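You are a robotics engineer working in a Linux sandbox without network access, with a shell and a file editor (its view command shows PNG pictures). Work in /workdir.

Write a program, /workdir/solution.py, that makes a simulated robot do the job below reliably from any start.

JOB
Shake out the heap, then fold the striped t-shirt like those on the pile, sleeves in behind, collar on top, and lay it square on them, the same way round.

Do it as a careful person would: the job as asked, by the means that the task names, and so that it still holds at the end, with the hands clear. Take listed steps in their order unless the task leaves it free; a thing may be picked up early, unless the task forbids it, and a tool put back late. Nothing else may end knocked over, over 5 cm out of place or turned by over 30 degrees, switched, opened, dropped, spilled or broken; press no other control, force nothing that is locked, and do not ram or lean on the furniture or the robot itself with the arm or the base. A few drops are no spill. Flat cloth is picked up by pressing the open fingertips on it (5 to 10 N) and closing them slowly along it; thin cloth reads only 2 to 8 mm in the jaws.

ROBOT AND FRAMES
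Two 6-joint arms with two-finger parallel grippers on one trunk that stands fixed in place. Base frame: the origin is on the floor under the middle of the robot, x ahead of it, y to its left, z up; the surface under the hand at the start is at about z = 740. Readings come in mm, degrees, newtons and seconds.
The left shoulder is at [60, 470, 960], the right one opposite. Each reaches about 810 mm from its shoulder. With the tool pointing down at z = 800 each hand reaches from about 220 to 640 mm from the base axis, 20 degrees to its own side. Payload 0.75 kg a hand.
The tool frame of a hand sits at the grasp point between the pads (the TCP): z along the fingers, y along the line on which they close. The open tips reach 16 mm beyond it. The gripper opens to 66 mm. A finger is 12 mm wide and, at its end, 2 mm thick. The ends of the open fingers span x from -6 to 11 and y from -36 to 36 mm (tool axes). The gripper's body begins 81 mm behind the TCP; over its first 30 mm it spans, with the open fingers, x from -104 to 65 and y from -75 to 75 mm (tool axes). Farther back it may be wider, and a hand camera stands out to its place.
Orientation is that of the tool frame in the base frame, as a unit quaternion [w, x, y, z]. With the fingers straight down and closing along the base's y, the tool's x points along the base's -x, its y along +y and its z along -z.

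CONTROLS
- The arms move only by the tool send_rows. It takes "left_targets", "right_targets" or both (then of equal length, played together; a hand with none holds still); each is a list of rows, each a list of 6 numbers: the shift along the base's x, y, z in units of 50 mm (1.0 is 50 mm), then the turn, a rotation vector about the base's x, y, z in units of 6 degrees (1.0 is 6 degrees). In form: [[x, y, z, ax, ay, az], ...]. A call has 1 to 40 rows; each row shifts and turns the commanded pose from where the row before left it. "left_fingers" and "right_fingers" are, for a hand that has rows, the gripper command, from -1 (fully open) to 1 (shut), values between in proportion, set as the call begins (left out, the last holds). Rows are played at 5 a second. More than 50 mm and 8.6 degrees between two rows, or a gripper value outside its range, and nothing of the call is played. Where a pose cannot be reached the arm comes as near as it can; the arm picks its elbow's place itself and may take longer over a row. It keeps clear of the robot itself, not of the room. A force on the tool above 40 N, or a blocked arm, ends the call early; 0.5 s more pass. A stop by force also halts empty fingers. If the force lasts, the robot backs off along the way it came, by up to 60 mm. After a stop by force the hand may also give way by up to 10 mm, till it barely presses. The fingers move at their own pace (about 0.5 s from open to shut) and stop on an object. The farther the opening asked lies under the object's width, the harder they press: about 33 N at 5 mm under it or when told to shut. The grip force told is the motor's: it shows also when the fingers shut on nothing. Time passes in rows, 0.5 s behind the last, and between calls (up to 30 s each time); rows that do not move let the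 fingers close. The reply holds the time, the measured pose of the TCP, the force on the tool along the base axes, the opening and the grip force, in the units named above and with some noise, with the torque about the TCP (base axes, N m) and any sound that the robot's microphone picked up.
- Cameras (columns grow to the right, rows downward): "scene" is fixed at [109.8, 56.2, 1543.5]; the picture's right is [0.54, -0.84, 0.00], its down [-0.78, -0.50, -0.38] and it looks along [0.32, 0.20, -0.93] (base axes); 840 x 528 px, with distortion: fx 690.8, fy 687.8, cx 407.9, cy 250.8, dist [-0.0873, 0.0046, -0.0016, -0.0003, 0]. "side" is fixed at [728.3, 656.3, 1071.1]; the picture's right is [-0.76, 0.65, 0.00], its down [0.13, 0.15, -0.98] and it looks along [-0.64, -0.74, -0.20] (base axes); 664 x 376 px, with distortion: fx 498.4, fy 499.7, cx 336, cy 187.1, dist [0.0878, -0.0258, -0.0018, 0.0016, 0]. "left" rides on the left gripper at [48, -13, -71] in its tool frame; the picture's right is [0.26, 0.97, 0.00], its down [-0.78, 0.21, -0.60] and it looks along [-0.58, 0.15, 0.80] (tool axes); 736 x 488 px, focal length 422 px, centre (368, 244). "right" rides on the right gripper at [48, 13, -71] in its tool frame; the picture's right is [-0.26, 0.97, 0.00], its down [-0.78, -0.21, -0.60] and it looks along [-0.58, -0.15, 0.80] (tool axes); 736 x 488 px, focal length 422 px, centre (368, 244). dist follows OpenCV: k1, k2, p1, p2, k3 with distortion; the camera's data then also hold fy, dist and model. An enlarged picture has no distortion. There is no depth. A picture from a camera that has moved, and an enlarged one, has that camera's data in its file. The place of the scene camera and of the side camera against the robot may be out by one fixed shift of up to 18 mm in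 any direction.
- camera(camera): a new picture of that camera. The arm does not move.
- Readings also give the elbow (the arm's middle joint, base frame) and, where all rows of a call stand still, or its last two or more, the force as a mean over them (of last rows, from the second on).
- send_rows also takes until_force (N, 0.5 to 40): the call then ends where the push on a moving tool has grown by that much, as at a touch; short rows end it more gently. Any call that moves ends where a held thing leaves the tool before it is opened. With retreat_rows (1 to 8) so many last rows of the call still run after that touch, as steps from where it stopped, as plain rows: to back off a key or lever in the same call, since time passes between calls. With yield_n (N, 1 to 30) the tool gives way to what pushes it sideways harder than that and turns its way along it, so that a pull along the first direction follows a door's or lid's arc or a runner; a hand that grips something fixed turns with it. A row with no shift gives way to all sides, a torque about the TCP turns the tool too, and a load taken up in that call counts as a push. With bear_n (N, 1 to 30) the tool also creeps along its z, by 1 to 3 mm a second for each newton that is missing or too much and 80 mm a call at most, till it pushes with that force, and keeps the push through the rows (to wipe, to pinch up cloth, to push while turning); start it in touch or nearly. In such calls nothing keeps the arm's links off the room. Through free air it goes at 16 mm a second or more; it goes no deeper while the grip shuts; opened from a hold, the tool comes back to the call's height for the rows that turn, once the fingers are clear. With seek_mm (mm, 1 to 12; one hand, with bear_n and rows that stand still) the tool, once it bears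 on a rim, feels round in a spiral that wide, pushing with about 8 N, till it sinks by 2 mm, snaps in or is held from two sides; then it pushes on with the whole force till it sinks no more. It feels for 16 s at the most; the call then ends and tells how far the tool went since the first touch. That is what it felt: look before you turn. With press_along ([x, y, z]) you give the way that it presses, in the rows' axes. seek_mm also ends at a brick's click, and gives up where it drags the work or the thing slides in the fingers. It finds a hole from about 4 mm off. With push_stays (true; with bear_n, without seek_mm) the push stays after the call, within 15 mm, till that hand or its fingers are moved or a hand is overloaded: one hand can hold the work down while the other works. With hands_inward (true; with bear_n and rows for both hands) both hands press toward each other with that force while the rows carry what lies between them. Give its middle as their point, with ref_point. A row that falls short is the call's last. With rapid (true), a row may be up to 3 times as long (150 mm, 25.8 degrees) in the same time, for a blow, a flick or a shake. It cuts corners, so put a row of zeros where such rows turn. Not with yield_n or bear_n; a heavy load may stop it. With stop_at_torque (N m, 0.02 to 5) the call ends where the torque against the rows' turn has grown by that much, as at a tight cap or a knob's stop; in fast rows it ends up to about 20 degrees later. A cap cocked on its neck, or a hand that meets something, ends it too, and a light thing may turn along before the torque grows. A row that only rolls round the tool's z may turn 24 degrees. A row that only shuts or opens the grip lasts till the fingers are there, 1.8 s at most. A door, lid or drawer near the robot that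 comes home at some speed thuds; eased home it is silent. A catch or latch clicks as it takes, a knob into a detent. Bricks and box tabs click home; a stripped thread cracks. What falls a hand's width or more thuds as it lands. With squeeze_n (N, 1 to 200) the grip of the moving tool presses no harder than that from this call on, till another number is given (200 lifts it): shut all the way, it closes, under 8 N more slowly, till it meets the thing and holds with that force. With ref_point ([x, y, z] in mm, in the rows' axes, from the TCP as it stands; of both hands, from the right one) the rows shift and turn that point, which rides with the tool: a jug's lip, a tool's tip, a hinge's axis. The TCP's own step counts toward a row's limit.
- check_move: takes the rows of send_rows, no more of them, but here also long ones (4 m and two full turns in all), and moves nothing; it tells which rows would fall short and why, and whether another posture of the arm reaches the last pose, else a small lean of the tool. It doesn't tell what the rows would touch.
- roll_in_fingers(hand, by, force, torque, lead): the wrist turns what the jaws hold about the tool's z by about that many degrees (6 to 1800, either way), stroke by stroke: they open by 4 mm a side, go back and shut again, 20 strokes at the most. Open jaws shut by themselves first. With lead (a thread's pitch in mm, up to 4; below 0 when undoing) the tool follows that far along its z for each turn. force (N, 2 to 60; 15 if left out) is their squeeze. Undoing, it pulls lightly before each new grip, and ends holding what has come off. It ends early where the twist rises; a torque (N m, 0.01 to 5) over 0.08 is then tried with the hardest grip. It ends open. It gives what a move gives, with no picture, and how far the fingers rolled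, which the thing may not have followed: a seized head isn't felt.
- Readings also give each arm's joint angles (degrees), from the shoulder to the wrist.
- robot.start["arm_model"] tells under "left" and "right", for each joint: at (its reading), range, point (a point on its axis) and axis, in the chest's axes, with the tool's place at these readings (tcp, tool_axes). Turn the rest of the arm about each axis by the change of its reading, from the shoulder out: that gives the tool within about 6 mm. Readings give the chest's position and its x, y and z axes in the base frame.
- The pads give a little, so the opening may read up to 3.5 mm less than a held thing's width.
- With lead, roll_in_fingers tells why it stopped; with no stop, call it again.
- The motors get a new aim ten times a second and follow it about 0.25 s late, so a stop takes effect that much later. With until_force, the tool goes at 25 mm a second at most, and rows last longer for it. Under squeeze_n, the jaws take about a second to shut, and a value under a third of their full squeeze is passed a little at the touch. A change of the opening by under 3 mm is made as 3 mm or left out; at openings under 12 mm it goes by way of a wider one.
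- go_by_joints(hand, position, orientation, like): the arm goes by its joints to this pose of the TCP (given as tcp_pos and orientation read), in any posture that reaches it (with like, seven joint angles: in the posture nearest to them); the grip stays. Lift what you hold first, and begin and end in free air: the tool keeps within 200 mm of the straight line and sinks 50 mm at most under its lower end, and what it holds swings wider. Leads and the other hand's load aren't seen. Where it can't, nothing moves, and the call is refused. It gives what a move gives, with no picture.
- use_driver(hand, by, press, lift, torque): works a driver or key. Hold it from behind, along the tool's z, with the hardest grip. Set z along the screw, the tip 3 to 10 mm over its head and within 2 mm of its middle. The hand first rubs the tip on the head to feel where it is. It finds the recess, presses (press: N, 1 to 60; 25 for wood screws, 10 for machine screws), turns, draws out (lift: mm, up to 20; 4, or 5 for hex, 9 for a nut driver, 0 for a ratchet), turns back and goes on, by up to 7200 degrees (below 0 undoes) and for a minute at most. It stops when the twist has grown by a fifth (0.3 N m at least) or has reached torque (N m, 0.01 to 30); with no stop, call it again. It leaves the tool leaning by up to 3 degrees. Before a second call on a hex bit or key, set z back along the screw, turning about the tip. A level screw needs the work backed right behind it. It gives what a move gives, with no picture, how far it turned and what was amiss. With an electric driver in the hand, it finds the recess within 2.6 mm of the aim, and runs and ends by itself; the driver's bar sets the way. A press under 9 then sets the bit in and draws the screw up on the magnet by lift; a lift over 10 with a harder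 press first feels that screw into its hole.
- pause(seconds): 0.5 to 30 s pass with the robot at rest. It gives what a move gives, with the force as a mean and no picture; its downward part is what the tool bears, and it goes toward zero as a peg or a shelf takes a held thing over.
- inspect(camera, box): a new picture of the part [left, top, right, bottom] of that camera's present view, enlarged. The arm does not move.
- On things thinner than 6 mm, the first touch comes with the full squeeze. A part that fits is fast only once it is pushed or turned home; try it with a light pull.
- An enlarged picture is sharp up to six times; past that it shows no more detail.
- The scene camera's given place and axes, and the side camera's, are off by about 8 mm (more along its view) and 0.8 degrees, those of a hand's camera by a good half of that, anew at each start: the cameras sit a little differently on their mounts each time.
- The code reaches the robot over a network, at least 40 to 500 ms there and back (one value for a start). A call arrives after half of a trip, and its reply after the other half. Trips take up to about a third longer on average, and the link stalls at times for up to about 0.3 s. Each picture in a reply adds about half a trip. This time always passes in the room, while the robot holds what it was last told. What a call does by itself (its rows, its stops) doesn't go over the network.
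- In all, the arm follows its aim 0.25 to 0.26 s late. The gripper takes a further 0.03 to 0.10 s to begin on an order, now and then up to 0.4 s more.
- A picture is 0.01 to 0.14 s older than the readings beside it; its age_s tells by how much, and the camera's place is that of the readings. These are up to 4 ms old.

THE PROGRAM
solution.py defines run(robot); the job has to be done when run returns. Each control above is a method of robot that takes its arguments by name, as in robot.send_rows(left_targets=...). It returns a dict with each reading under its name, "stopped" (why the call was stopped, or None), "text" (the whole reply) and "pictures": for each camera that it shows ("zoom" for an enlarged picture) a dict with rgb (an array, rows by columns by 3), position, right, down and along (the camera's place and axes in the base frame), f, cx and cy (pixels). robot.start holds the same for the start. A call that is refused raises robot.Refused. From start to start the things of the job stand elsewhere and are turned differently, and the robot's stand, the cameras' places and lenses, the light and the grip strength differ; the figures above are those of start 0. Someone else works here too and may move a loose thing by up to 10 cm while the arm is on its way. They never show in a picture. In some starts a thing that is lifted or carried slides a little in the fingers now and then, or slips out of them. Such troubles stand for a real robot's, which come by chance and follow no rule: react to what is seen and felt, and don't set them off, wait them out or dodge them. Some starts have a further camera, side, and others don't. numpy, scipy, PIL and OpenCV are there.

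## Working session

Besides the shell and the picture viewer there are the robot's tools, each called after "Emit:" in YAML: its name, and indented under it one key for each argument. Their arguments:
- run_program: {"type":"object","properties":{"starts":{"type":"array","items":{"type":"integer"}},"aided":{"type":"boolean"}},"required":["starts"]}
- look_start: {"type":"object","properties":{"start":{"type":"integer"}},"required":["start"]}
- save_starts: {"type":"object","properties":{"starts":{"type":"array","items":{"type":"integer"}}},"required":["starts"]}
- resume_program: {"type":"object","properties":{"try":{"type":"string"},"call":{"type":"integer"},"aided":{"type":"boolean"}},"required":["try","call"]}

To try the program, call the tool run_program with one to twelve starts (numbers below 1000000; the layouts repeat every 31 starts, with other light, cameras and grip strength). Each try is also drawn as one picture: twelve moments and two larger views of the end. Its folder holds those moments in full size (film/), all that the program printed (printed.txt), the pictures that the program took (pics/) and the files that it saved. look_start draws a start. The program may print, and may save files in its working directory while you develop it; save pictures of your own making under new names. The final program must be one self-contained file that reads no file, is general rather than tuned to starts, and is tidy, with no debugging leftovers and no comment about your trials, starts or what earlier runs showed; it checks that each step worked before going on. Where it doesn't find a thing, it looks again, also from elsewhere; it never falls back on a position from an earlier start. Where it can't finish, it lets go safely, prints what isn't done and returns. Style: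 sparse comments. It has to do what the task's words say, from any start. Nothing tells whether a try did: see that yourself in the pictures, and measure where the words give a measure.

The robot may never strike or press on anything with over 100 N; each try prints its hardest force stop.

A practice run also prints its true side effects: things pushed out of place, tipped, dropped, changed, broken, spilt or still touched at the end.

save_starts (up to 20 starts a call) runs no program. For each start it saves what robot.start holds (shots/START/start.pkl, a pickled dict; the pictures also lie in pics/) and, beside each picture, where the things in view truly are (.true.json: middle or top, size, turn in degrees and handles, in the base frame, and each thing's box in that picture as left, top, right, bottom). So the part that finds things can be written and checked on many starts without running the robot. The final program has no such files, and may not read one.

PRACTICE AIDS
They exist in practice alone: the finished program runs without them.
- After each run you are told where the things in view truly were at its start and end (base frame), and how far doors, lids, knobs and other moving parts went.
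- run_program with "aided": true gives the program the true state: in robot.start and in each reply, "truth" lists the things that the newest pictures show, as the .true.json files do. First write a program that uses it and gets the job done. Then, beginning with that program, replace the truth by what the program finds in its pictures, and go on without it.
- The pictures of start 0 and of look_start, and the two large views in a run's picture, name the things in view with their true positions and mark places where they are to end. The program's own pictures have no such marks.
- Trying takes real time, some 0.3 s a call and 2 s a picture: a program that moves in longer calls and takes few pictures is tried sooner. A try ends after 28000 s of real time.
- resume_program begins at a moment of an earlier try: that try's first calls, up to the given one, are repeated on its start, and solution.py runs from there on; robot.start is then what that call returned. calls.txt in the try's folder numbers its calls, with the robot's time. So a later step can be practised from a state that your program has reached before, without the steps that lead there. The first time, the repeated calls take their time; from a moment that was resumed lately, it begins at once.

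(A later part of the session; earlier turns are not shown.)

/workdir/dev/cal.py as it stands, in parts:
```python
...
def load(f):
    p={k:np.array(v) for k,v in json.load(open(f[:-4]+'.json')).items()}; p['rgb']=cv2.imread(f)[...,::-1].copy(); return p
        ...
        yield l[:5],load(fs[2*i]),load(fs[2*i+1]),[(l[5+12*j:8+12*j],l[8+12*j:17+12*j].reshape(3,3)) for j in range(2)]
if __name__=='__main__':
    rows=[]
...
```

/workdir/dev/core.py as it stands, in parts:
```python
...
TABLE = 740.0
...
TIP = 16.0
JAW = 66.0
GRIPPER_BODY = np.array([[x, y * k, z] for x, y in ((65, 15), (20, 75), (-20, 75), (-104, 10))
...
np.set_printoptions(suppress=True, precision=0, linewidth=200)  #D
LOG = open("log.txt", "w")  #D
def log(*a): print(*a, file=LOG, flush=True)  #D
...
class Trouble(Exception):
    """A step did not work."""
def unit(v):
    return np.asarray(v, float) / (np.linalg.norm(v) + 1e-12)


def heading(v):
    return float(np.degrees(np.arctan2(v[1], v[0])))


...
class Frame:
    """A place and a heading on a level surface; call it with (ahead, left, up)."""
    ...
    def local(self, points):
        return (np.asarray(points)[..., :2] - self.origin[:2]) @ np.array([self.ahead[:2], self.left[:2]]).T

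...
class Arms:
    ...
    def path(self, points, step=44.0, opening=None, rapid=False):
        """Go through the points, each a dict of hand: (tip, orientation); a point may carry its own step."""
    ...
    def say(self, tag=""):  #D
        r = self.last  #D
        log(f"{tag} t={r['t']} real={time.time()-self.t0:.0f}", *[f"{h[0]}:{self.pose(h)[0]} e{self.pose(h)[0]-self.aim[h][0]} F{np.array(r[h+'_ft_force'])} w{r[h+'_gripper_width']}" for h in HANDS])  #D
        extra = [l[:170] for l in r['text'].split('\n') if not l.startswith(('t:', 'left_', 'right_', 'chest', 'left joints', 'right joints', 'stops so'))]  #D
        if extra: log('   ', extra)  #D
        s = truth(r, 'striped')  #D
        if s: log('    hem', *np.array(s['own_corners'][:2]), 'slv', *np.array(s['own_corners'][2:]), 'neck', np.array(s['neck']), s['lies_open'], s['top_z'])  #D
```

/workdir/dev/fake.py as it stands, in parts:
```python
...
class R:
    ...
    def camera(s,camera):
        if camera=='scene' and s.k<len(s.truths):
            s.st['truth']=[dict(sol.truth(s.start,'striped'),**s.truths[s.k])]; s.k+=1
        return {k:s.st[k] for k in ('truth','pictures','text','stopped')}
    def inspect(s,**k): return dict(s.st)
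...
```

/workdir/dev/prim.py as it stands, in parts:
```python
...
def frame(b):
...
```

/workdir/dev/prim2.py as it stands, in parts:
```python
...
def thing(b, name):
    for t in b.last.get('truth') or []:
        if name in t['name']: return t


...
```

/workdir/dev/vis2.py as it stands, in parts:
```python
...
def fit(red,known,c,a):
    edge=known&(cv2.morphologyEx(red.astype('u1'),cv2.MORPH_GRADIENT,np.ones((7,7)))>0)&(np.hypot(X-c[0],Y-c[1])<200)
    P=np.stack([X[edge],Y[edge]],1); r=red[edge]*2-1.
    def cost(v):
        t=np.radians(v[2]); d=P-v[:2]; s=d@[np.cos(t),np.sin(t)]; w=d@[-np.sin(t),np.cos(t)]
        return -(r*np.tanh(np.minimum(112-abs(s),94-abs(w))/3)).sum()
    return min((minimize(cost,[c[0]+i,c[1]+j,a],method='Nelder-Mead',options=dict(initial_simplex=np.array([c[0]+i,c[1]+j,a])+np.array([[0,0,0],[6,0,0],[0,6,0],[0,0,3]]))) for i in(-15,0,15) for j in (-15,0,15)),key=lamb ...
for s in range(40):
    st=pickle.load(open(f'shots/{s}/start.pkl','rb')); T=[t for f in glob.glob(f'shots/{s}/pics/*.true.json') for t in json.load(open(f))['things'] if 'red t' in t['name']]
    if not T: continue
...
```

```bash
cd /workdir; for d in runs/015*; do tail -2 $d/log.txt | head -1; done | sort | uniq -c; grep -h STROKE runs/015_start{36,37,48,51,52,58,59,63,74}/log.txt | python3 -c "
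import sys,numpy as np
np.set_printoptions(suppress=True,precision=1,linewidth=200)
A=np.array([l.split()[1:] for l in sys.stdin],float)
for V in sorted({tuple(a[:4]) for a in A}):
    B=A[(A[:,:4]==V).all(1)]; print(V,len(B),'stops',(B[:,4]==0).sum())
    for st in range(4):
        C=B[B[:,5]==st]; e=C[:,12:15]-C[:,9:12]
        if len(C): print('   ',st,len(C),e.mean(0),e.std(0),'turn',np.abs(C[:,11]-C[:,8]).mean().round())
"; grep -v '^    hem' runs/015_start87/log.txt | cut -c1-170 | sed -n 4,50p
```

```text
     10 <run_path>.Trouble: a move was cut short (out of reach)
(np.float64(0.0), np.float64(-2.0), np.float64(20.0), np.float64(0.0)) 28 stops 0
    0 7 [-0.3 -2.  -0.8] [2.1 3.3 3.6] turn 18.0
    1 7 [-2.2  6.1  0.3] [2.8 3.5 1.3] turn 4.0
    2 7 [-2.7 -1.5 -0.1] [2.  1.6 2. ] turn 0.0
    3 7 [-2.5  3.7 -2. ] [4.2 3.2 2.9] turn 21.0
(np.float64(10.0), np.float64(-2.0), np.float64(20.0), np.float64(0.0)) 8 stops 0
    0 2 [4.3 0.6 1.5] [3.  4.2 4.5] turn 19.0
    1 2 [-3.   7.9  0. ] [2.2 1.  0. ] turn 4.0
    2 2 [2.  4.7 0. ] [0. 0. 0.] turn 0.0
    3 2 [ 1.2 13.  -4. ] [0.6 0.6 0. ] turn 27.0
(np.float64(10.0), np.float64(3.0), np.float64(10.0), np.float64(0.0)) 20 stops 0
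    0 5 [0.9 1.5 0.6] [2.3 4.9 3.4] turn 20.0
    1 5 [-0.3 10.7 -0.2] [5.1 3.1 3. ] turn 4.0
    2 5 [-0.5  5.2  1. ] [2.8 1.3 2.1] turn 0.0
    3 5 [-0.3  8.6  1. ] [4.4 4.5 3.8] turn 20.0
(np.float64(10.0), np.float64(6.0), np.float64(20.0), np.float64(1.0)) 7 stops 0
    0 2 [-1.9  0.1 -3.8] [0.3 0.2 1.8] turn 10.0
    1 2 [-0.6  5.3 -2. ] [2.1 0.7 0. ] turn 5.0
    2 2 [ 2.4 -2.2 -1. ] [0.2 1.  0. ] turn 0.0
    3 1 [ 1.9 -0.8  0. ] [0. 0. 0.] turn 6.0
(np.float64(18.0), np.float64(3.0), np.float64(10.0), np.float64(1.0)) 23 stops 0
    0 9 [1.  0.8 2. ] [1.3 2.4 3.9] turn 20.0
    1 9 [1.1 7.8 0.7] [2.8 3.  2. ] turn 4.0
    2 4 [ 1.9 -1.3 -0.2] [1.1 2.6 0.8] turn 0.0
    3 1 [ 0.1 -5.5 -1.8] [0. 0. 0.] turn 12.0
(np.float64(18.0), np.float64(6.0), np.float64(20.0), np.float64(1.0)) 4 stops 0
    0 1 [-3.3 -0.6 -5.4] [0. 0. 0.] turn 14.0
    1 1 [-2.3  5.7 -1. ] [0. 0. 0.] turn 7.0
    2 1 [ 2.2 -3.5 -1. ] [0. 0. 0.] turn 0.0
    3 1 [ 0.5 -4.5 -1.4] [0. 0. 0.] turn 10.0
   red [385.0, 354.0, 801.0] 1.0 board ([388.0, 353.0, 744.0], 0.0)
pushed t=28.8 real=38 l:[383. 441. 749.] e[-5.  4.  3.] F[10.  6.  1.] w65.9 r:[ 380. -339. 1044.] e[-0.  1. -6.] F[7. 2. 0.] w65.9
   red [384.0, 334.0, 801.0] -1.0 board ([388.0, 333.0, 744.0], -2.0)
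STROKE 18 6 20 1 1 0 388.0 353.0 0.0 388.0 323.0 0.0 388.0 333.0 -2.0
pushed t=40.3 real=51 l:[378. 300. 753.] e[-5.  4.  7.] F[-9.  6.  8.] w65.9 r:[ 379. -339. 1045.] e[-1.  1. -5.] F[ 4.  2. -0.] w65.9
   red [372.0, 202.0, 801.0] -4.0 board ([376.0, 201.0, 744.0], -5.0)
STROKE 18 6 20 1 1 1 388.0 333.0 -2.0 385.4 182.0 0.0 376.0 201.0 -5.0
pushed t=55.3 real=71 l:[375. 241. 745.] e[-4.  1. -1.] F[  8. -12.   1.] w65.9 r:[ 379. -340. 1047.] e[-1.  0. -3.] F[ 3.  2. -1.] w65.9
   red [385.0, 346.0, 801.0] -4.0 board ([389.0, 347.0, 744.0], -4.0)
STROKE 18 6 20 1 1 2 376.0 201.0 -5.0 389.2 352.4 -5.0 389.0 347.0 -4.0
pushed t=72.6 real=90 l:[407. 259. 745.] e[-8. -5. -1.] F[  9. -14.  -5.] w65.9 r:[ 379. -340. 1047.] e[-1.  0. -3.] F[ 2.  1. -0.] w65.9
   red [385.0, 370.0, 801.0] 1.0 board ([389.0, 371.0, 744.0], 0.0)
STROKE 18 6 20 1 1 3 389.0 347.0 -4.0 390.0 377.0 0.0 389.0 371.0 0.0
pushed t=86.7 real=105 l:[386. 459. 752.] e[-3.  4.  6.] F[9. 5. 2.] w65.9 r:[ 379. -340. 1048.] e[-1.  0. -2.] F[1. 1. 0.] w65.9
   red [382.0, 361.0, 801.0] -1.0 board ([387.0, 367.0, 744.0], 1.0)
STROKE 10 6 20 1 1 0 389.0 371.0 0.0 389.0 341.0 0.0 387.0 367.0 1.0
pushed t=99.1 real=119 l:[384. 301. 753.] e[-5.  5.  7.] F[-11.   6.   4.] w65.9 r:[ 379. -340. 1049.] e[-1. -0. -1.] F[-2. -1. -3.] w65.9
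   red [380.0, 198.0, 801.0] -1.0 board ([382.0, 280.0, 744.0], 0.0)
STROKE 10 6 20 1 1 1 387.0 367.0 1.0 388.6 182.0 0.0 382.0 280.0 0.0
!! t=111.3 real=134 l:[383. 140. 794.] e[ 1. -7. 48.] F[-4.  2.  7.] w65.9 r:[ 379. -340. 1050.] e[-1. -0. -0.] F[-2. -2. -1.] w65.9
    ['stopped in row 28 (left hand): the force on the tool passed its limit at 48 N (the readings are from after the stop); the commanded pose is now the measured one']
resync t=116.2 real=140 l:[332. 139. 983.] e[  2.  -1. -17.] F[ 12. -13.   1.] w65.9 r:[ 379. -340. 1050.] e[-1. -0. -0.] F[-0. -1. -1.] w65.9
   red [381.0, 205.0, 801.0] -2.0 board ([383.0, 293.0, 744.0], -1.0)
STROKE 10 6 20 1 0 2 382.0 280.0 0.0 382.0 280.0 0.0 383.0 293.0 -1.0
!! t=126.3 real=150 l:[451. 146. 794.] e[  0. -13.  48.] F[-4.  3.  6.] w65.9 r:[ 379. -340. 1050.] e[-1. -0. -0.] F[ 0.  1. -1.] w65.9
    ['stopped in row 28 (left hand): the force on the tool passed its limit at 54 N (the readings are from after the stop); the commanded pose is now the measured one']
resync t=131.2 real=156 l:[332. 146. 983.] e[  2.   0. -17.] F[ 12. -14.   3.] w65.9 r:[ 379. -340. 1050.] e[-1. -0. -0.] F[ 0. -1.  1.] w65.9
   red [383.0, 211.0, 801.0] -2.0 board ([383.0, 298.0, 744.0], -1.0)
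STROKE 10 6 20 1 0 3 383.0 293.0 -1.0 383.0 293.0 -1.0 383.0 298.0 -1.0
!! t=139.4 real=165 l:[380. 428. 742.] e[ 4. 47.  4.] F[ 2. 14. 16.] w65.9 r:[ 379. -340. 1050.] e[-1.  0. -0.] F[-0.  0.  0.] w65.9
    ['stopped in row 3 (left hand): the force on the tool passed its limit at 50 N (the readings are from after the stop); the commanded pose is now the measured one']
resync t=142.5 real=168 l:[329. 429. 989.] e[ -1.   0. -11.] F[ 1.  0. -7.] w65.9 r:[ 379. -340. 1050.] e[-1. -0. -0.] F[-0.  0. -0.] w65.9
   red [383.0, 211.0, 801.0] -2.0 board ([383.0, 298.0, 744.0], -1.0)
STROKE 10 -2 20 0 0 0 383.0 298.0 -1.0 383.0 298.0 -1.0 383.0 298.0 -1.0
!! t=150.7 real=177 l:[384. 428. 742.] e[  4. 132.   4.] F[2. 5. 6.] w65.9 r:[ 379. -340. 1050.] e[-1.  0. -0.] F[-0. -0. -0.] w65.9
    ['stopped in row 3 (left hand): the force on the tool passed its limit at 49 N (the readings are from after the stop); the commanded pose is now the measured one']
resync t=153.8 real=181 l:[328. 428. 988.] e[ -2.   1. -12.] F[ 1.  0. -8.] w65.9 r:[ 379. -340. 1050.] e[-1. -0. -0.] F[ 1. -0. -0.] w65.9
   red [383.0, 211.0, 801.0] -2.0 board ([383.0, 298.0, 744.0], -1.0)
STROKE 10 -2 20 0 0 1 383.0 298.0 -1.0 383.0 298.0 -1.0 383.0 298.0 -1.0
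!! t=160.1 real=188 l:[381. 154. 793.] e[  1. -11.  55.] F[-2.  3.  8.] w65.9 r:[ 379. -340. 1050.] e[-1. -0. -0.] F[-1.  0.  0.] w65.9
    ['stopped in row 11 (left hand): the force on the tool passed its limit at 46 N (the readings are from after the stop); the commanded pose is now the measured one']
resync t=163.0 real=193 l:[333. 153. 984.] e[  3.  -1. -16.] F[ 11. -12.   2.] w65.9 r:[ 379. -340. 1050.] e[-1. -0. -0.] F[-1.  0.  0.] w65.9
   red [385.0, 215.0, 801.0] -3.0 board ([385.0, 311.0, 744.0], -1.0)
STROKE 10 -2 20 0 0 2 383.0 298.0 -1.0 383.0 298.0 -1.0 385.0 311.0 -1.0
!! t=169.4 real=200 l:[316. 165. 794.] e[  3. -14.  56.] F[-0.  1.  8.] w65.9 r:[ 379. -340. 1050.] e[-1. -0. -0.] F[ 0. -0. -1.] w65.9
    ['stopped in row 11 (left hand): the force on the tool passed its limit at 42 N (the readings are from after the stop); the commanded pose is now the measured one']
resync t=172.1 real=205 l:[328. 166. 980.] e[ -2.   1. -20.] F[-1. -1. -6.] w65.9 r:[ 379. -340. 1050.] e[-1. -0. -0.] F[0. 0. 0.] w65.9
```

```bash
cd /workdir; python3 - <<'E'
import pickle
s=pickle.load(open('/workdir/shots/0/start.pkl','rb'))
m=s['arm_model']['left']
print(m if not isinstance(m,dict) else {k:(v if k!='joints' else [(j['at'],j['range']) for j in v]) for k,v in m.items()})
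E
for s in 37 58 48 74; do grep -B2 -A1 -m1 '!!' runs/015_start$s/log.txt | cut -c1-250; done; sed -n '/def run/,$p' runs/014_start13/solution.py >/dev/null
```

```text
{'at': [16.06, -3.46, 0.0, 100.14, 0.04, 83.96, 15.94], 'range': [[-175.0, 175.0], [-104.0, 70.0], [0.0, 0.0], [2.0, 178.0], [-175.0, 175.0], [-105.0, 126.0], [-175.0, 175.0]], 'point': [[60.0, 470.0, -48.0], [60.0, 470.0, 0.0], [60.0, 470.0, 0.0], [99.7, 458.6, 303.0], [290.6, 403.6, 279.8], [386.1, 376.1, 268.1], [384.9, 376.4, 163.4]], 'axis': [[0.0, 0.0, -1.0], [0.2767, 0.961, 0.0], [0.0, 0.0, 0.0], [0.2767, 0.961, 0.0], [-0.9544, 0.2748, 0.1163], [0.2766, 0.961, -0.0007], [0.0109, -0.0024, 0.9999]], 'slides': [False, False, False, False, False, False, False], 'tcp': [384.0, 376.6, 68.4], 'tool_axes': [[-0.9999, 0.0012, 0.0101], [0.0012, 1.0, 0.0024], [-0.0101, 0.0024, -0.9999]]}
   red [404.0, 306.0, 801.0] 2.0 board ([408.0, 305.0, 744.0], 2.0)
STROKE 18 3 10 1 1 1 399.0 423.0 4.0 403.5 294.1 0.0 408.0 305.0 2.0
!! t=48.4 real=66 l:[387. 197. 931.] e[-26.  26. 188.] F[-11.  11.  -2.] w66.1 r:[ 379. -340. 1051.] e[-1.  0.  1.] F[4. 1. 0.] w66.1
    ['left hand out of reach, approached as far as the arm can: row 18 (row 18: joint 6 at its end (1 is at the shoulder); short by 10.0 mm and 8.0 degrees)']
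   red [414.0, 326.0, 801.0] 0.0 board ([418.0, 325.0, 744.0], 0.0)
STROKE 18 3 10 1 1 1 414.0 376.0 6.0 417.3 312.1 0.0 418.0 325.0 0.0
!! t=51.5 real=68 l:[386. 220. 935.] e[-32.  29. 192.] F[-12.  11.  -2.] w66.0 r:[ 380. -342. 1051.] e[ 0. -2.  1.] F[ 4.  1. -1.] w66.0
    ['left hand out of reach, approached as far as the arm can: row 17 (row 17: joint 6 at its end (1 is at the shoulder); short by 8.0 mm and 6.0 degrees)']
   red [392.0, 294.0, 801.0] 1.0 board ([403.0, 295.0, 744.0], 2.0)
STROKE 18 3 10 1 1 1 396.0 390.0 5.0 400.4 288.1 0.0 403.0 295.0 2.0
!! t=78.0 real=105 l:[382. 188. 928.] e[-25.  27. 185.] F[-12.  12.  -2.] w66.0 r:[ 380. -341. 1051.] e[ 0. -1.  1.] F[1. 0. 0.] w66.0
    ['left hand out of reach, approached as far as the arm can: row 18 (row 18: joint 6 at its end (1 is at the shoulder); short by 10.0 mm and 8.0 degrees)']
   red [342.0, 291.0, 801.0] 3.0 board ([349.0, 286.0, 744.0], 1.0)
STROKE 18 3 10 1 1 1 350.0 402.0 -4.0 345.6 275.1 0.0 349.0 286.0 1.0
!! t=81.8 real=117 l:[344. 173. 927.] e[ -7.  21. 184.] F[-9. 12. -0.] w65.9 r:[ 378. -340. 1050.] e[-2. -0.  0.] F[ 1.  1. -0.] w65.9
    ['left hand out of reach, approached as far as the arm can: row 18 (row 18: joint 6 at its end (1 is at the shoulder); short by 5.0 mm and 4.0 degrees)']
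```

```bash
cd /workdir; grep -A1 bundle runs/014_start13/log.txt | cut -c1-200; grep -A3 'pushed t=163' runs/014_start13/log.txt | tail -3| cut -c1-200; python3 - <<'E'
import glob,cv2,numpy as np
rows=[]
for s in (36,51,74):
    fs=sorted(glob.glob(f'runs/015_start{s}/pics/*.png')); fs=[f for f in fs if '/000_' not in f and 'scene' not in f][:7]
    rows.append(np.hstack([cv2.resize(cv2.imread(f),(294,195),interpolation=cv2.INTER_AREA) for f in fs]))
cv2.imwrite('view/a.jpg',np.vstack(rows))
E
```

```text
bundle t=152.7 real=1037 l:[ 301.  696. 1054.] e[ 1. -4.  4.] F[-8. -9. -8.] w24.2 r:[ 301. -399. 1101.] e[1. 1. 1.] F[-0.  0. -5.] w24.4
    hem [407. 260. 816.] [397. 141. 821.] slv [370. 209. 827.] [398. 272. 830.] neck [431. 235. 816.] 0.31 848.0
pushed t=163.1 real=1059 l:[374. 307. 741.] e[-2. -1.  3.] F[11. -9. -1.] w65.8 r:[ 301. -399. 1103.] e[1. 1. 3.] F[ 0.  0. -2.] w24.4
    hem [433. 464. 816.] [444. 345. 821.] slv [405. 408. 827.] [422. 474. 830.] neck [461. 443. 815.] 0.31 848.0
```

View /workdir/view/a.jpg

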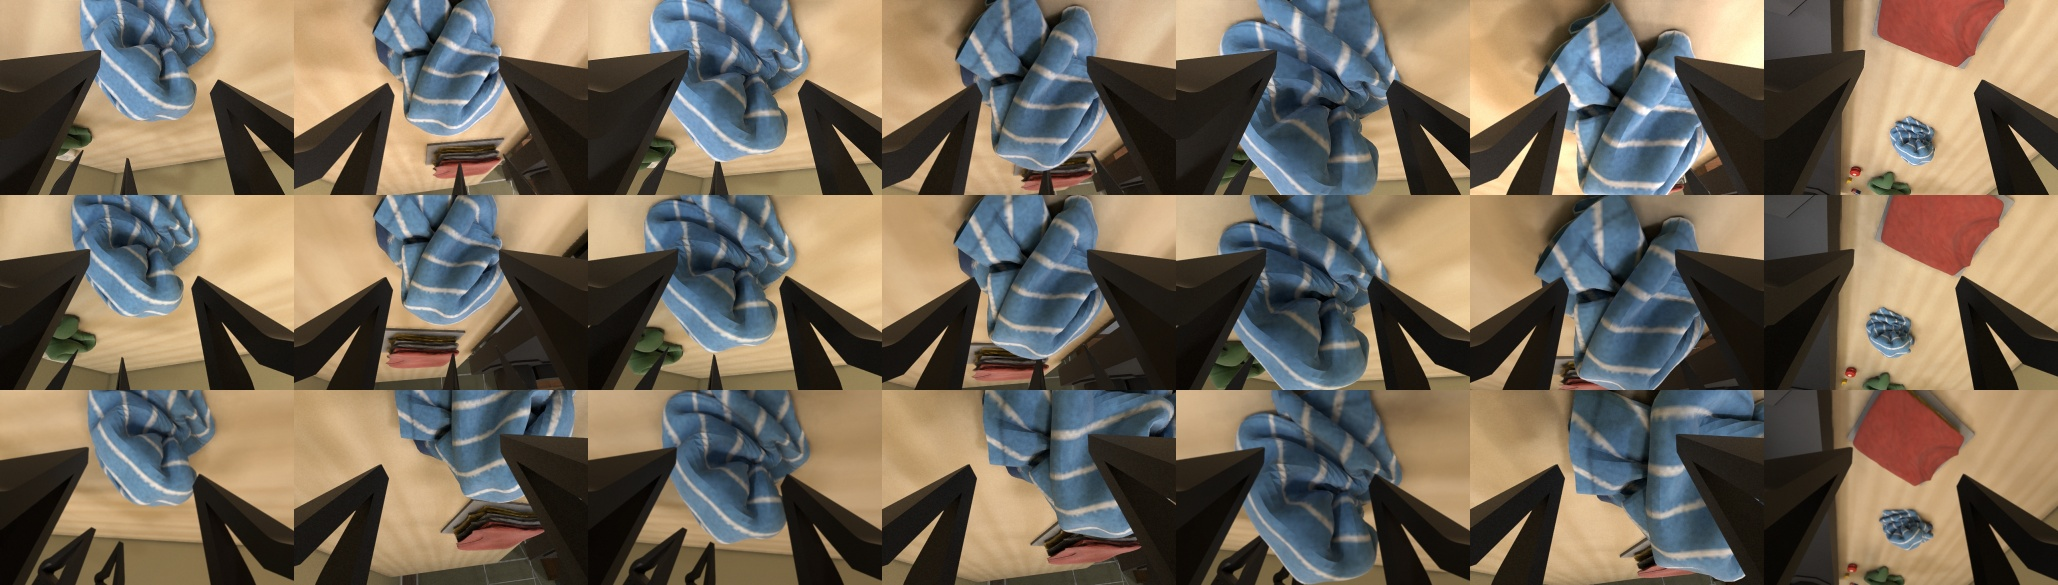

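```bash
cd /workdir; cat > dev/vision.py <<'E'


GRID = 2.0
SPOTS = np.dstack(np.meshgrid(np.arange(176, 780, GRID), np.arange(-620, 840, GRID), indexing="ij"))


def project(picture, points):
    """The pixels of points, and whether the picture shows them."""
    offset = points - picture["position"]
    depth = offset @ picture["along"]
    x, y = (offset @ picture[axis] / np.maximum(depth, 1.0) for axis in ("right", "down"))
    k1, k2, p1, p2, k3 = picture.get("dist", np.zeros(5))
    r2 = x * x + y * y
    radial = 1 + r2 * (k1 + r2 * (k2 + r2 * k3))
    u = (x * radial + 2 * p1 * x * y + p2 * (r2 + 2 * x * x)) * picture["f"] + picture["cx"]
    v = (y * radial + 2 * p2 * x * y + p1 * (r2 + 2 * y * y)) * picture.get("fy", picture["f"]) + picture["cy"]
    rows, columns = picture["rgb"].shape[:2]
    return u, v, (depth > 1) & (r2 < 1.5) & (u > 1) & (u < columns - 2) & (v > 1) & (v < rows - 2)


def tints(rgb):
    """Log green-to-red, blue-to-red and brightness, relative to the table's wood."""
    level = np.log(cv2.GaussianBlur(rgb.astype(np.float32), (0, 0), 0.8) + 4)
    tint = np.dstack([level[..., 1] - level[..., 0], level[..., 2] - level[..., 0], level.mean(axis=2)])
    some = tint[::4, ::4].reshape(-1, 3)
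    warm = some[(some[:, 0] > -0.5) & (some[:, 0] < 0) & (some[:, 1] < some[:, 0] - 0.07) & (some[:, 2] > 4.2)]
    if len(warm) < 200:
        raise Trouble("the table does not show in the picture")
    return tint - np.median(warm[warm[:, 2] >= np.median(warm[:, 2])], axis=0)


def morph(mask, operation, size):
    disc = cv2.getStructuringElement(cv2.MORPH_ELLIPSE, (int(size / GRID) | 1,) * 2)
    return cv2.morphologyEx(mask.astype(np.uint8), operation, disc) > 0


def blobs(mask, least):
    """The connected parts of a mask with at least this area, largest first."""
    _, labels, stats, _ = cv2.connectedComponentsWithStats(mask.astype(np.uint8))
    order = 1 + np.argsort(-stats[1:, cv2.CC_STAT_AREA])
    return [labels == k for k in order if stats[k, cv2.CC_STAT_AREA] * GRID ** 2 >= least]


def extreme(points, direction, band=5.0):
    """The middle of the points that lie farthest along a direction."""
    reach = points @ unit(direction[:2])
    return on_table(points[reach > reach.max() - band].mean(axis=0))


def on_table(point):
    return np.array([point[0], point[1], TABLE], float)


class View:
    """A picture laid onto a level plane, with a mask for each kind of thing."""

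    def __init__(self, picture, z, shift=(0.0, 0.0)):
        u, v, self.inside = project(picture, np.dstack([SPOTS - shift, np.full(SPOTS.shape[:2], z)]))
        tint = cv2.remap(tints(picture["rgb"]), u.astype(np.float32), v.astype(np.float32), cv2.INTER_LINEAR)
        green, blue, self.light = np.moveaxis(tint, 2, 0)
        cloth = self.inside & (green > 0.15) & ((blue > 0.55) & (self.light > -1.0) | (blue > 0.78) & (self.light > -2.2))
        self.shirt = morph(morph(morph(cloth, cv2.MORPH_OPEN, 4), cv2.MORPH_CLOSE, 20), cv2.MORPH_OPEN, 6)
        self.red = self.inside & (green < -0.33) & (self.light > -1.8)
        self.green = self.inside & (green > 0.25) & (blue < green * 0.9) & (self.light > -1.8)
        self.known = self.inside & (self.shirt | self.red | self.green | (self.light > -1.0))
        self.tint = tint  #D
E
cat > dev/v3.py <<'E'
import pickle,json,glob,sys,re
sys.path.insert(0,'dev')
exec(open('dev/core.py').read().replace('open("log.txt", "w")','sys.stdout')+open('dev/vision.py').read())
from cal import load
def crop(v,c,r=150):
    i,j=int((c[0]-176)/2),int((c[1]+620)/2); im=np.clip(np.exp(np.dstack([v.light+v.tint[...,1]*.66-v.tint[...,0]/3-.35,v.light+v.tint[...,0]*.66-v.tint[...,1]/3-.1,v.light-(v.tint[...,0]+v.tint[...,1])/3+.1]))*190,0,255).astype('u1')*v.inside[...,None]
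    return im
def px(p): return (int((p[1]+620)/2),int((p[0]-176)/2))
if __name__=='__main__':
  out=[]
  for s in range(40):
    p=pickle.load(open(f'shots/{s}/start.pkl','rb'))['pictures']['scene']
    T=[t for f in glob.glob(f'shots/{s}/pics/*.true.json') for t in json.load(open(f))['things'] if 'striped' in t['name']][0]
    v=View(p,750); m=blobs(v.shirt&(abs(SPOTS[...,1])<420),2000)[0]; P=SPOTS[m]
    H=cv2.convexHull(P.astype('f4'))[:,0]; D=np.linalg.norm(H[:,None]-H,axis=2); i,j=np.unravel_index(D.argmax(),D.shape)
    im=crop(v,None); cv2.drawContours(im,cv2.findContours(m.astype('u1'),0,1)[0],-1,(0,255,255),1)
    for q in H[[i,j]]: cv2.circle(im,px(q),3,(0,0,255),-1)
    for q in T['own_corners'][2:]: cv2.circle(im,px(q),3,(0,255,0),1)
    im=cv2.getRectSubPix(im,(170,170),tuple(map(float,px(T['centre']))))[::-1,::-1].copy(); cv2.putText(im,str(s),(2,12),0,.4,(255,255,255)); out.append(im)
  cv2.imwrite('view/a.jpg',np.vstack([np.hstack(out[i:i+10]) for i in range(0,40,10)]))
E
python3 dev/v3.py
```

```text
Traceback (most recent call last):
  File "/workdir/dev/v3.py", line 16, in <module>
    im=crop(v,None); cv2.drawContours(im,cv2.findContours(m.astype('u1'),0,1)[0],-1,(0,255,255),1)
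  File "/workdir/dev/v3.py", line 6, in crop
    i,j=int((c[0]-176)/2),int((c[1]+620)/2); im=np.clip(np.exp(np.dstack([v.light+v.tint[...,1]*.66-v.tint[...,0]/3-.35,v.light+v.tint[...,0]*.66-v.tint[...,1]/3-.1,v.light-(v.tint[...,0]+v.tint[...,1])/3+.1]))*190,0,255).astype('u1')*v.inside[...,None]
             ~^^^
TypeError: 'NoneType' object is not subscriptable
```

View /workdir/view/a.jpg

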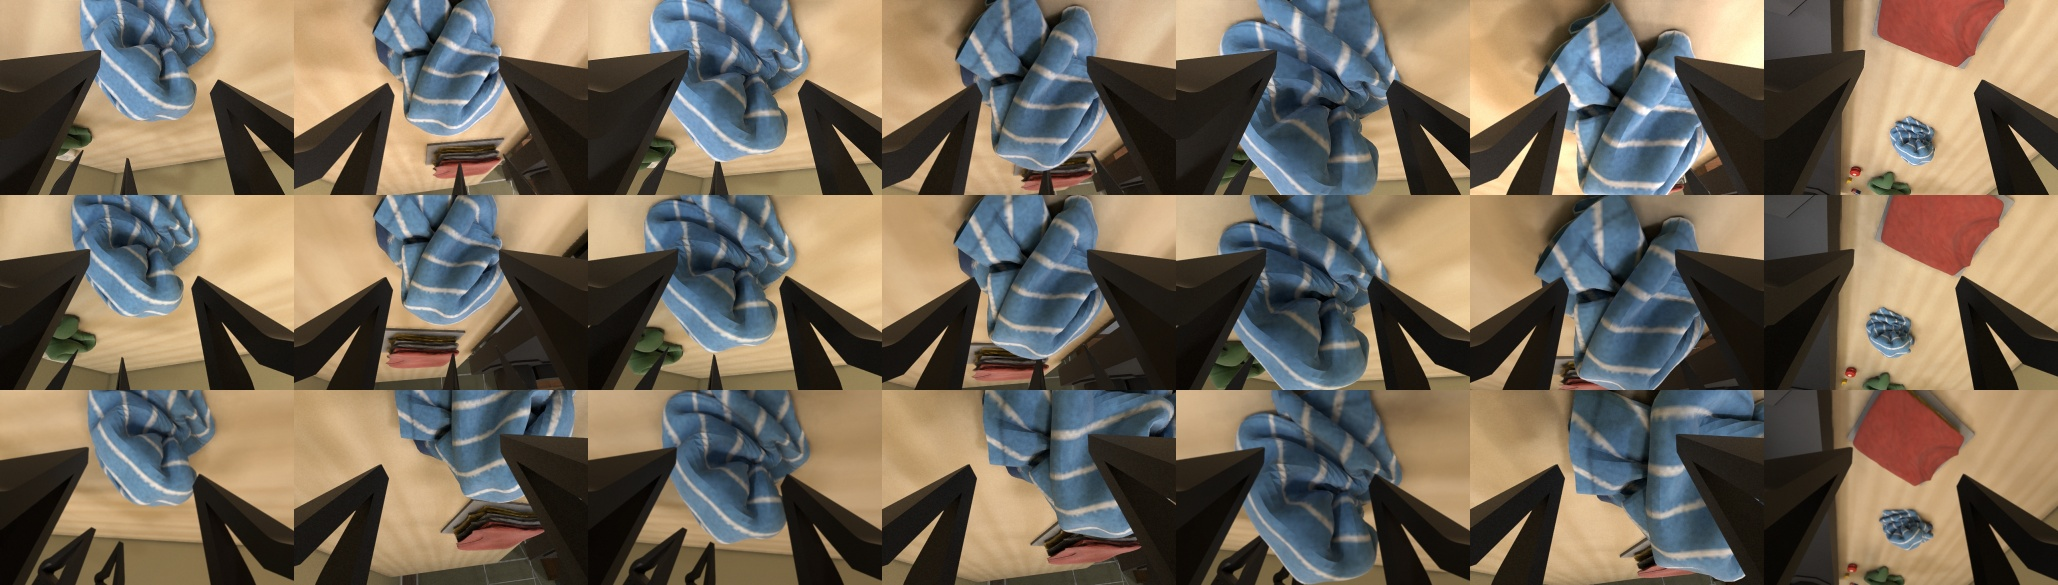

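```bash
cd /workdir; sed -i 's/    i,j=int((c\[0\]-176)\/2),int((c\[1\]+620)\/2); im=/    im=/' dev/v3.py; python3 dev/v3.py && echo ok
```

```text
ok
```

View /workdir/view/a.jpg

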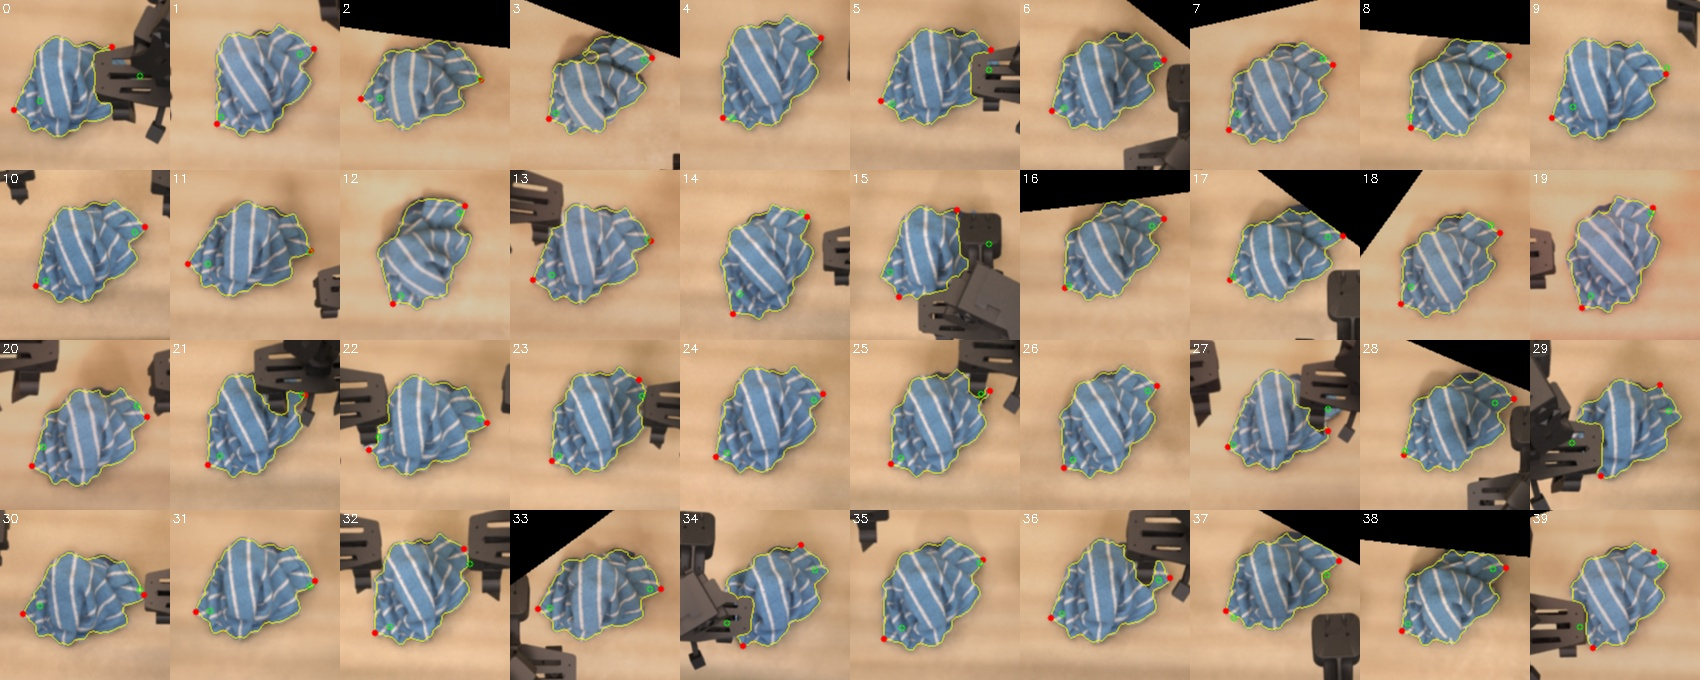

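```bash
cd /workdir; cat >> dev/vision.py <<'E'

    def largest(self, mask, name, least=6000):
        found = blobs(mask, least)
        if not found:
            raise Trouble(f"the {name} is not in sight")
        return found[0]

    def shows(self, point):
        """Whether the surroundings of a point can be seen."""
        near = np.linalg.norm(SPOTS - point[:2], axis=2) < 6
        return near.any() and self.known[near].all()


def far_ends(points):
    """The two points that lie farthest apart, by the hand on whose side they are."""
    hull = cv2.convexHull(points.astype(np.float32))[:, 0]
    gaps = np.linalg.norm(hull[:, None] - hull, axis=2)
    right, left = sorted(hull[list(np.unravel_index(gaps.argmax(), gaps.shape))], key=lambda p: p[1])
    return {"left": on_table(left), "right": on_table(right)}


def edges(points, frame, stations):
    """The (left, right) edges of an outline at distances along a frame; NaN where it has none."""
    ahead, left = frame.local(points).T
    cuts = [left[abs(ahead - station) < 4] for station in stations]
    return np.array([(cut.max() + 1, cut.min() - 1) if len(cut) else (np.nan, np.nan) for cut in cuts])


def fit_top(view, mask):
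    """The frame of the pile's rectangular top, of which a part may be hidden."""
    rim = view.known & morph(mask, cv2.MORPH_GRADIENT, 14)
    points, sign = SPOTS[rim], np.where(mask[rim], 1.0, -1.0)
    half = np.array(PILE) / 2 - (3, 1)

    def misfit(pose):
        return -sign @ np.tanh((half - abs(Frame(pose, pose[2]).local(points))).min(axis=1) / 3)

    guesses = []
    for angle in range(-44, 45, 4):
        axes = Frame((0, 0), angle)
        low, high = np.percentile(axes.local(points[sign > 0]), [1, 99], axis=0)
        guesses += [(*axes(ahead, left)[:2], angle) for ahead in (low[0] + half[0], high[0] - half[0])
                    for left in (low[1] + half[1], high[1] - half[1])]
    simplex = min(guesses, key=misfit) + np.vstack([np.zeros(3), np.diag([5.0, 5.0, 3.0])])
    pose = minimize(misfit, simplex[0], method="Nelder-Mead", options={"initial_simplex": simplex, "xatol": 0.2}).x
    return Frame(pose, pose[2])
E
sed -i 's/^JAW = 66.0/JAW = 66.0\nPILE = (229.0, 189.0)/' dev/core.py
cat > dev/v4.py <<'E'
from v3 import *
import time
np.set_printoptions(precision=1)
E=[]
for s in range(40):
    p=pickle.load(open(f'shots/{s}/start.pkl','rb'))['pictures']['scene']
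    TT=[t for f in glob.glob(f'shots/{s}/pics/*.true.json') for t in json.load(open(f))['things']]
    T=[t for t in TT if 'striped' in t['name']][0]; R=[t for t in TT if 'red t' in t['name']]
    v=View(p,748); P=SPOTS[v.largest(v.shirt&(abs(SPOTS[...,1])<420),'s')]; e=far_ends(P); u=unit(e['left']-e['right']); F=Frame((0,0),heading(u))
    if s not in (0,5,15,21,22,25,27,29,32,34,39): E.append([*F.local(extreme(P,u,10)-T['own_corners'][3]),*F.local(extreme(P,-u,10)-T['own_corners'][2])])
    v=View(p,806); b=blobs(v.red,6000)
    if b and R:
        t0=time.time(); G=fit_top(v,b[0]); print(s,int(b[0].sum()*4/433),(G.origin-R[0]['centre'])[:2].round(),round(G.angle-R[0]['yaw']-90),end=' | ')
print(); print(np.mean(E,0),np.std(E,0),time.time()-t0)
for d in sorted(glob.glob('runs/015*'))[:9]:
    L=[l for l in open(d+'/log.txt') if l.startswith('   red')]; fs=sorted(glob.glob(d+'/pics/*left.png'))[4:]; o=[]
    for l,f in list(zip(L,fs))[:6]:
        t=np.array(re.findall(r'-?[\d.]+',l)[:4],float); v=View(load(f),806); b=blobs(v.red,6000)
        G=fit_top(v,b[0]); o.append(f'{int(b[0].sum()*4/433)}% {(G.origin-t[:3])[:2].round()} {G.angle-t[3]:.0f}')
    print(d[-2:],*o)
E
python3 dev/v4.py
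```

```text
0 89 [-10.  35.] 0 | 1 60 [  1. -12.] 3 | 2 80 [ 3. 11.] 3 | 3 73 [ 1. -5.] -2 | 4 90 [19.  7.] -1 | 5 62 [18.  3.] -1 | 6 14 [-2.  5.] -1 | 7 56 [-26.  -1.] 4 | 8 34 [ -6. -24.] 2 | 9 85 [-8. 21.] -1 | 10 75 [-0.  4.] -3 | 11 48 [ 9. 24.] -3 | 12 89 [4. 7.] 2 | 13 72 [-1. 23.] -3 | 14 80 [-16.   0.] -4 | 15 87 [ 4. -2.] -2 | 19 29 [-35.  18.] -3 | 20 47 [-26.   8.] -2 | 21 87 [-4.  4.] 2 | 22 44 [-15.  18.] -1 | 23 83 [  9. -15.] 3 | 24 35 [ 6. 13.] 0 | 25 38 [7. 7.] -2 | 26 67 [-1.  7.] -2 | 27 64 [ 14. -24.] 2 | 28 42 [ -7. -32.] 2 | 29 20 [ 6. 32.] -25 | 30 88 [-11.  13.] -3 | 31 83 [ 3. 12.] -2 | 32 79 [ 5. 18.] -2 | 33 50 [2. 8.] -2 | 34 24 [-8.  2.] -4 | 35 77 [-5. 28.] -2 | 36 85 [ 8. 12.] -1 | 38 66 [  3. -11.] 1 | 
[ 18.9   1.8 -10.8  -6.1] [11.4  9.6 11.2 10.9] 0.09821844100952148
36 52% [11. 13.] -1 43% [11. 13.] -1 45% [13. 12.] -1 44% [11. 14.] -1 42% [-6. 15.] -1 44% [-5. 14.] -1
37 35% [-7. 22.] -1 41% [-4. 24.] -1 40% [ 3. 25.] -1
48 44% [ 4. 28.] 1 49% [12. 27.] 0 48% [-1. 24.] -1 45% [12. 26.] 1 43% [ 4. 27.] 0 42% [11. 26.] 0
51 68% [ 6. -5.] -1 57% [ 3. -7.] -1 54% [ 2. -9.] -1 59% [ 4. -5.] -2 58% [-11.  -2.] -2 57% [ 5. -5.] -1
52 36% [-9. 20.] -4 45% [-11.  17.] -5 39% [ 9. 15.] -4 42% [ 5. 16.] -5 34% [-13.  17.] -5 41% [-15.  17.] -5
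58 56% [ 3. 11.] -8 58% [9. 5.] -8 54% [-3.  5.] -8
59 50% [ 2. 27.] 3 44% [10. 25.] 1 39% [14. 22.] 2 40% [10. 26.] 1 33% [-0. 28.] 2 38% [ 8. 27.] 2
63 78% [-19.  -9.] -2 44% [-25.  -2.] -2 38% [-27.  -1.] -2 50% [-22.  -7.] -3 51% [-19.  -7.] -2 53% [-22.  -8.] -2
74 77% [-10.  16.] 2 36% [-22.  27.] -0 34% [-21.  27.] -0 36% [-29.  20.] 1 32% [-30.  19.] 0 32% [-31.  19.] 1
```

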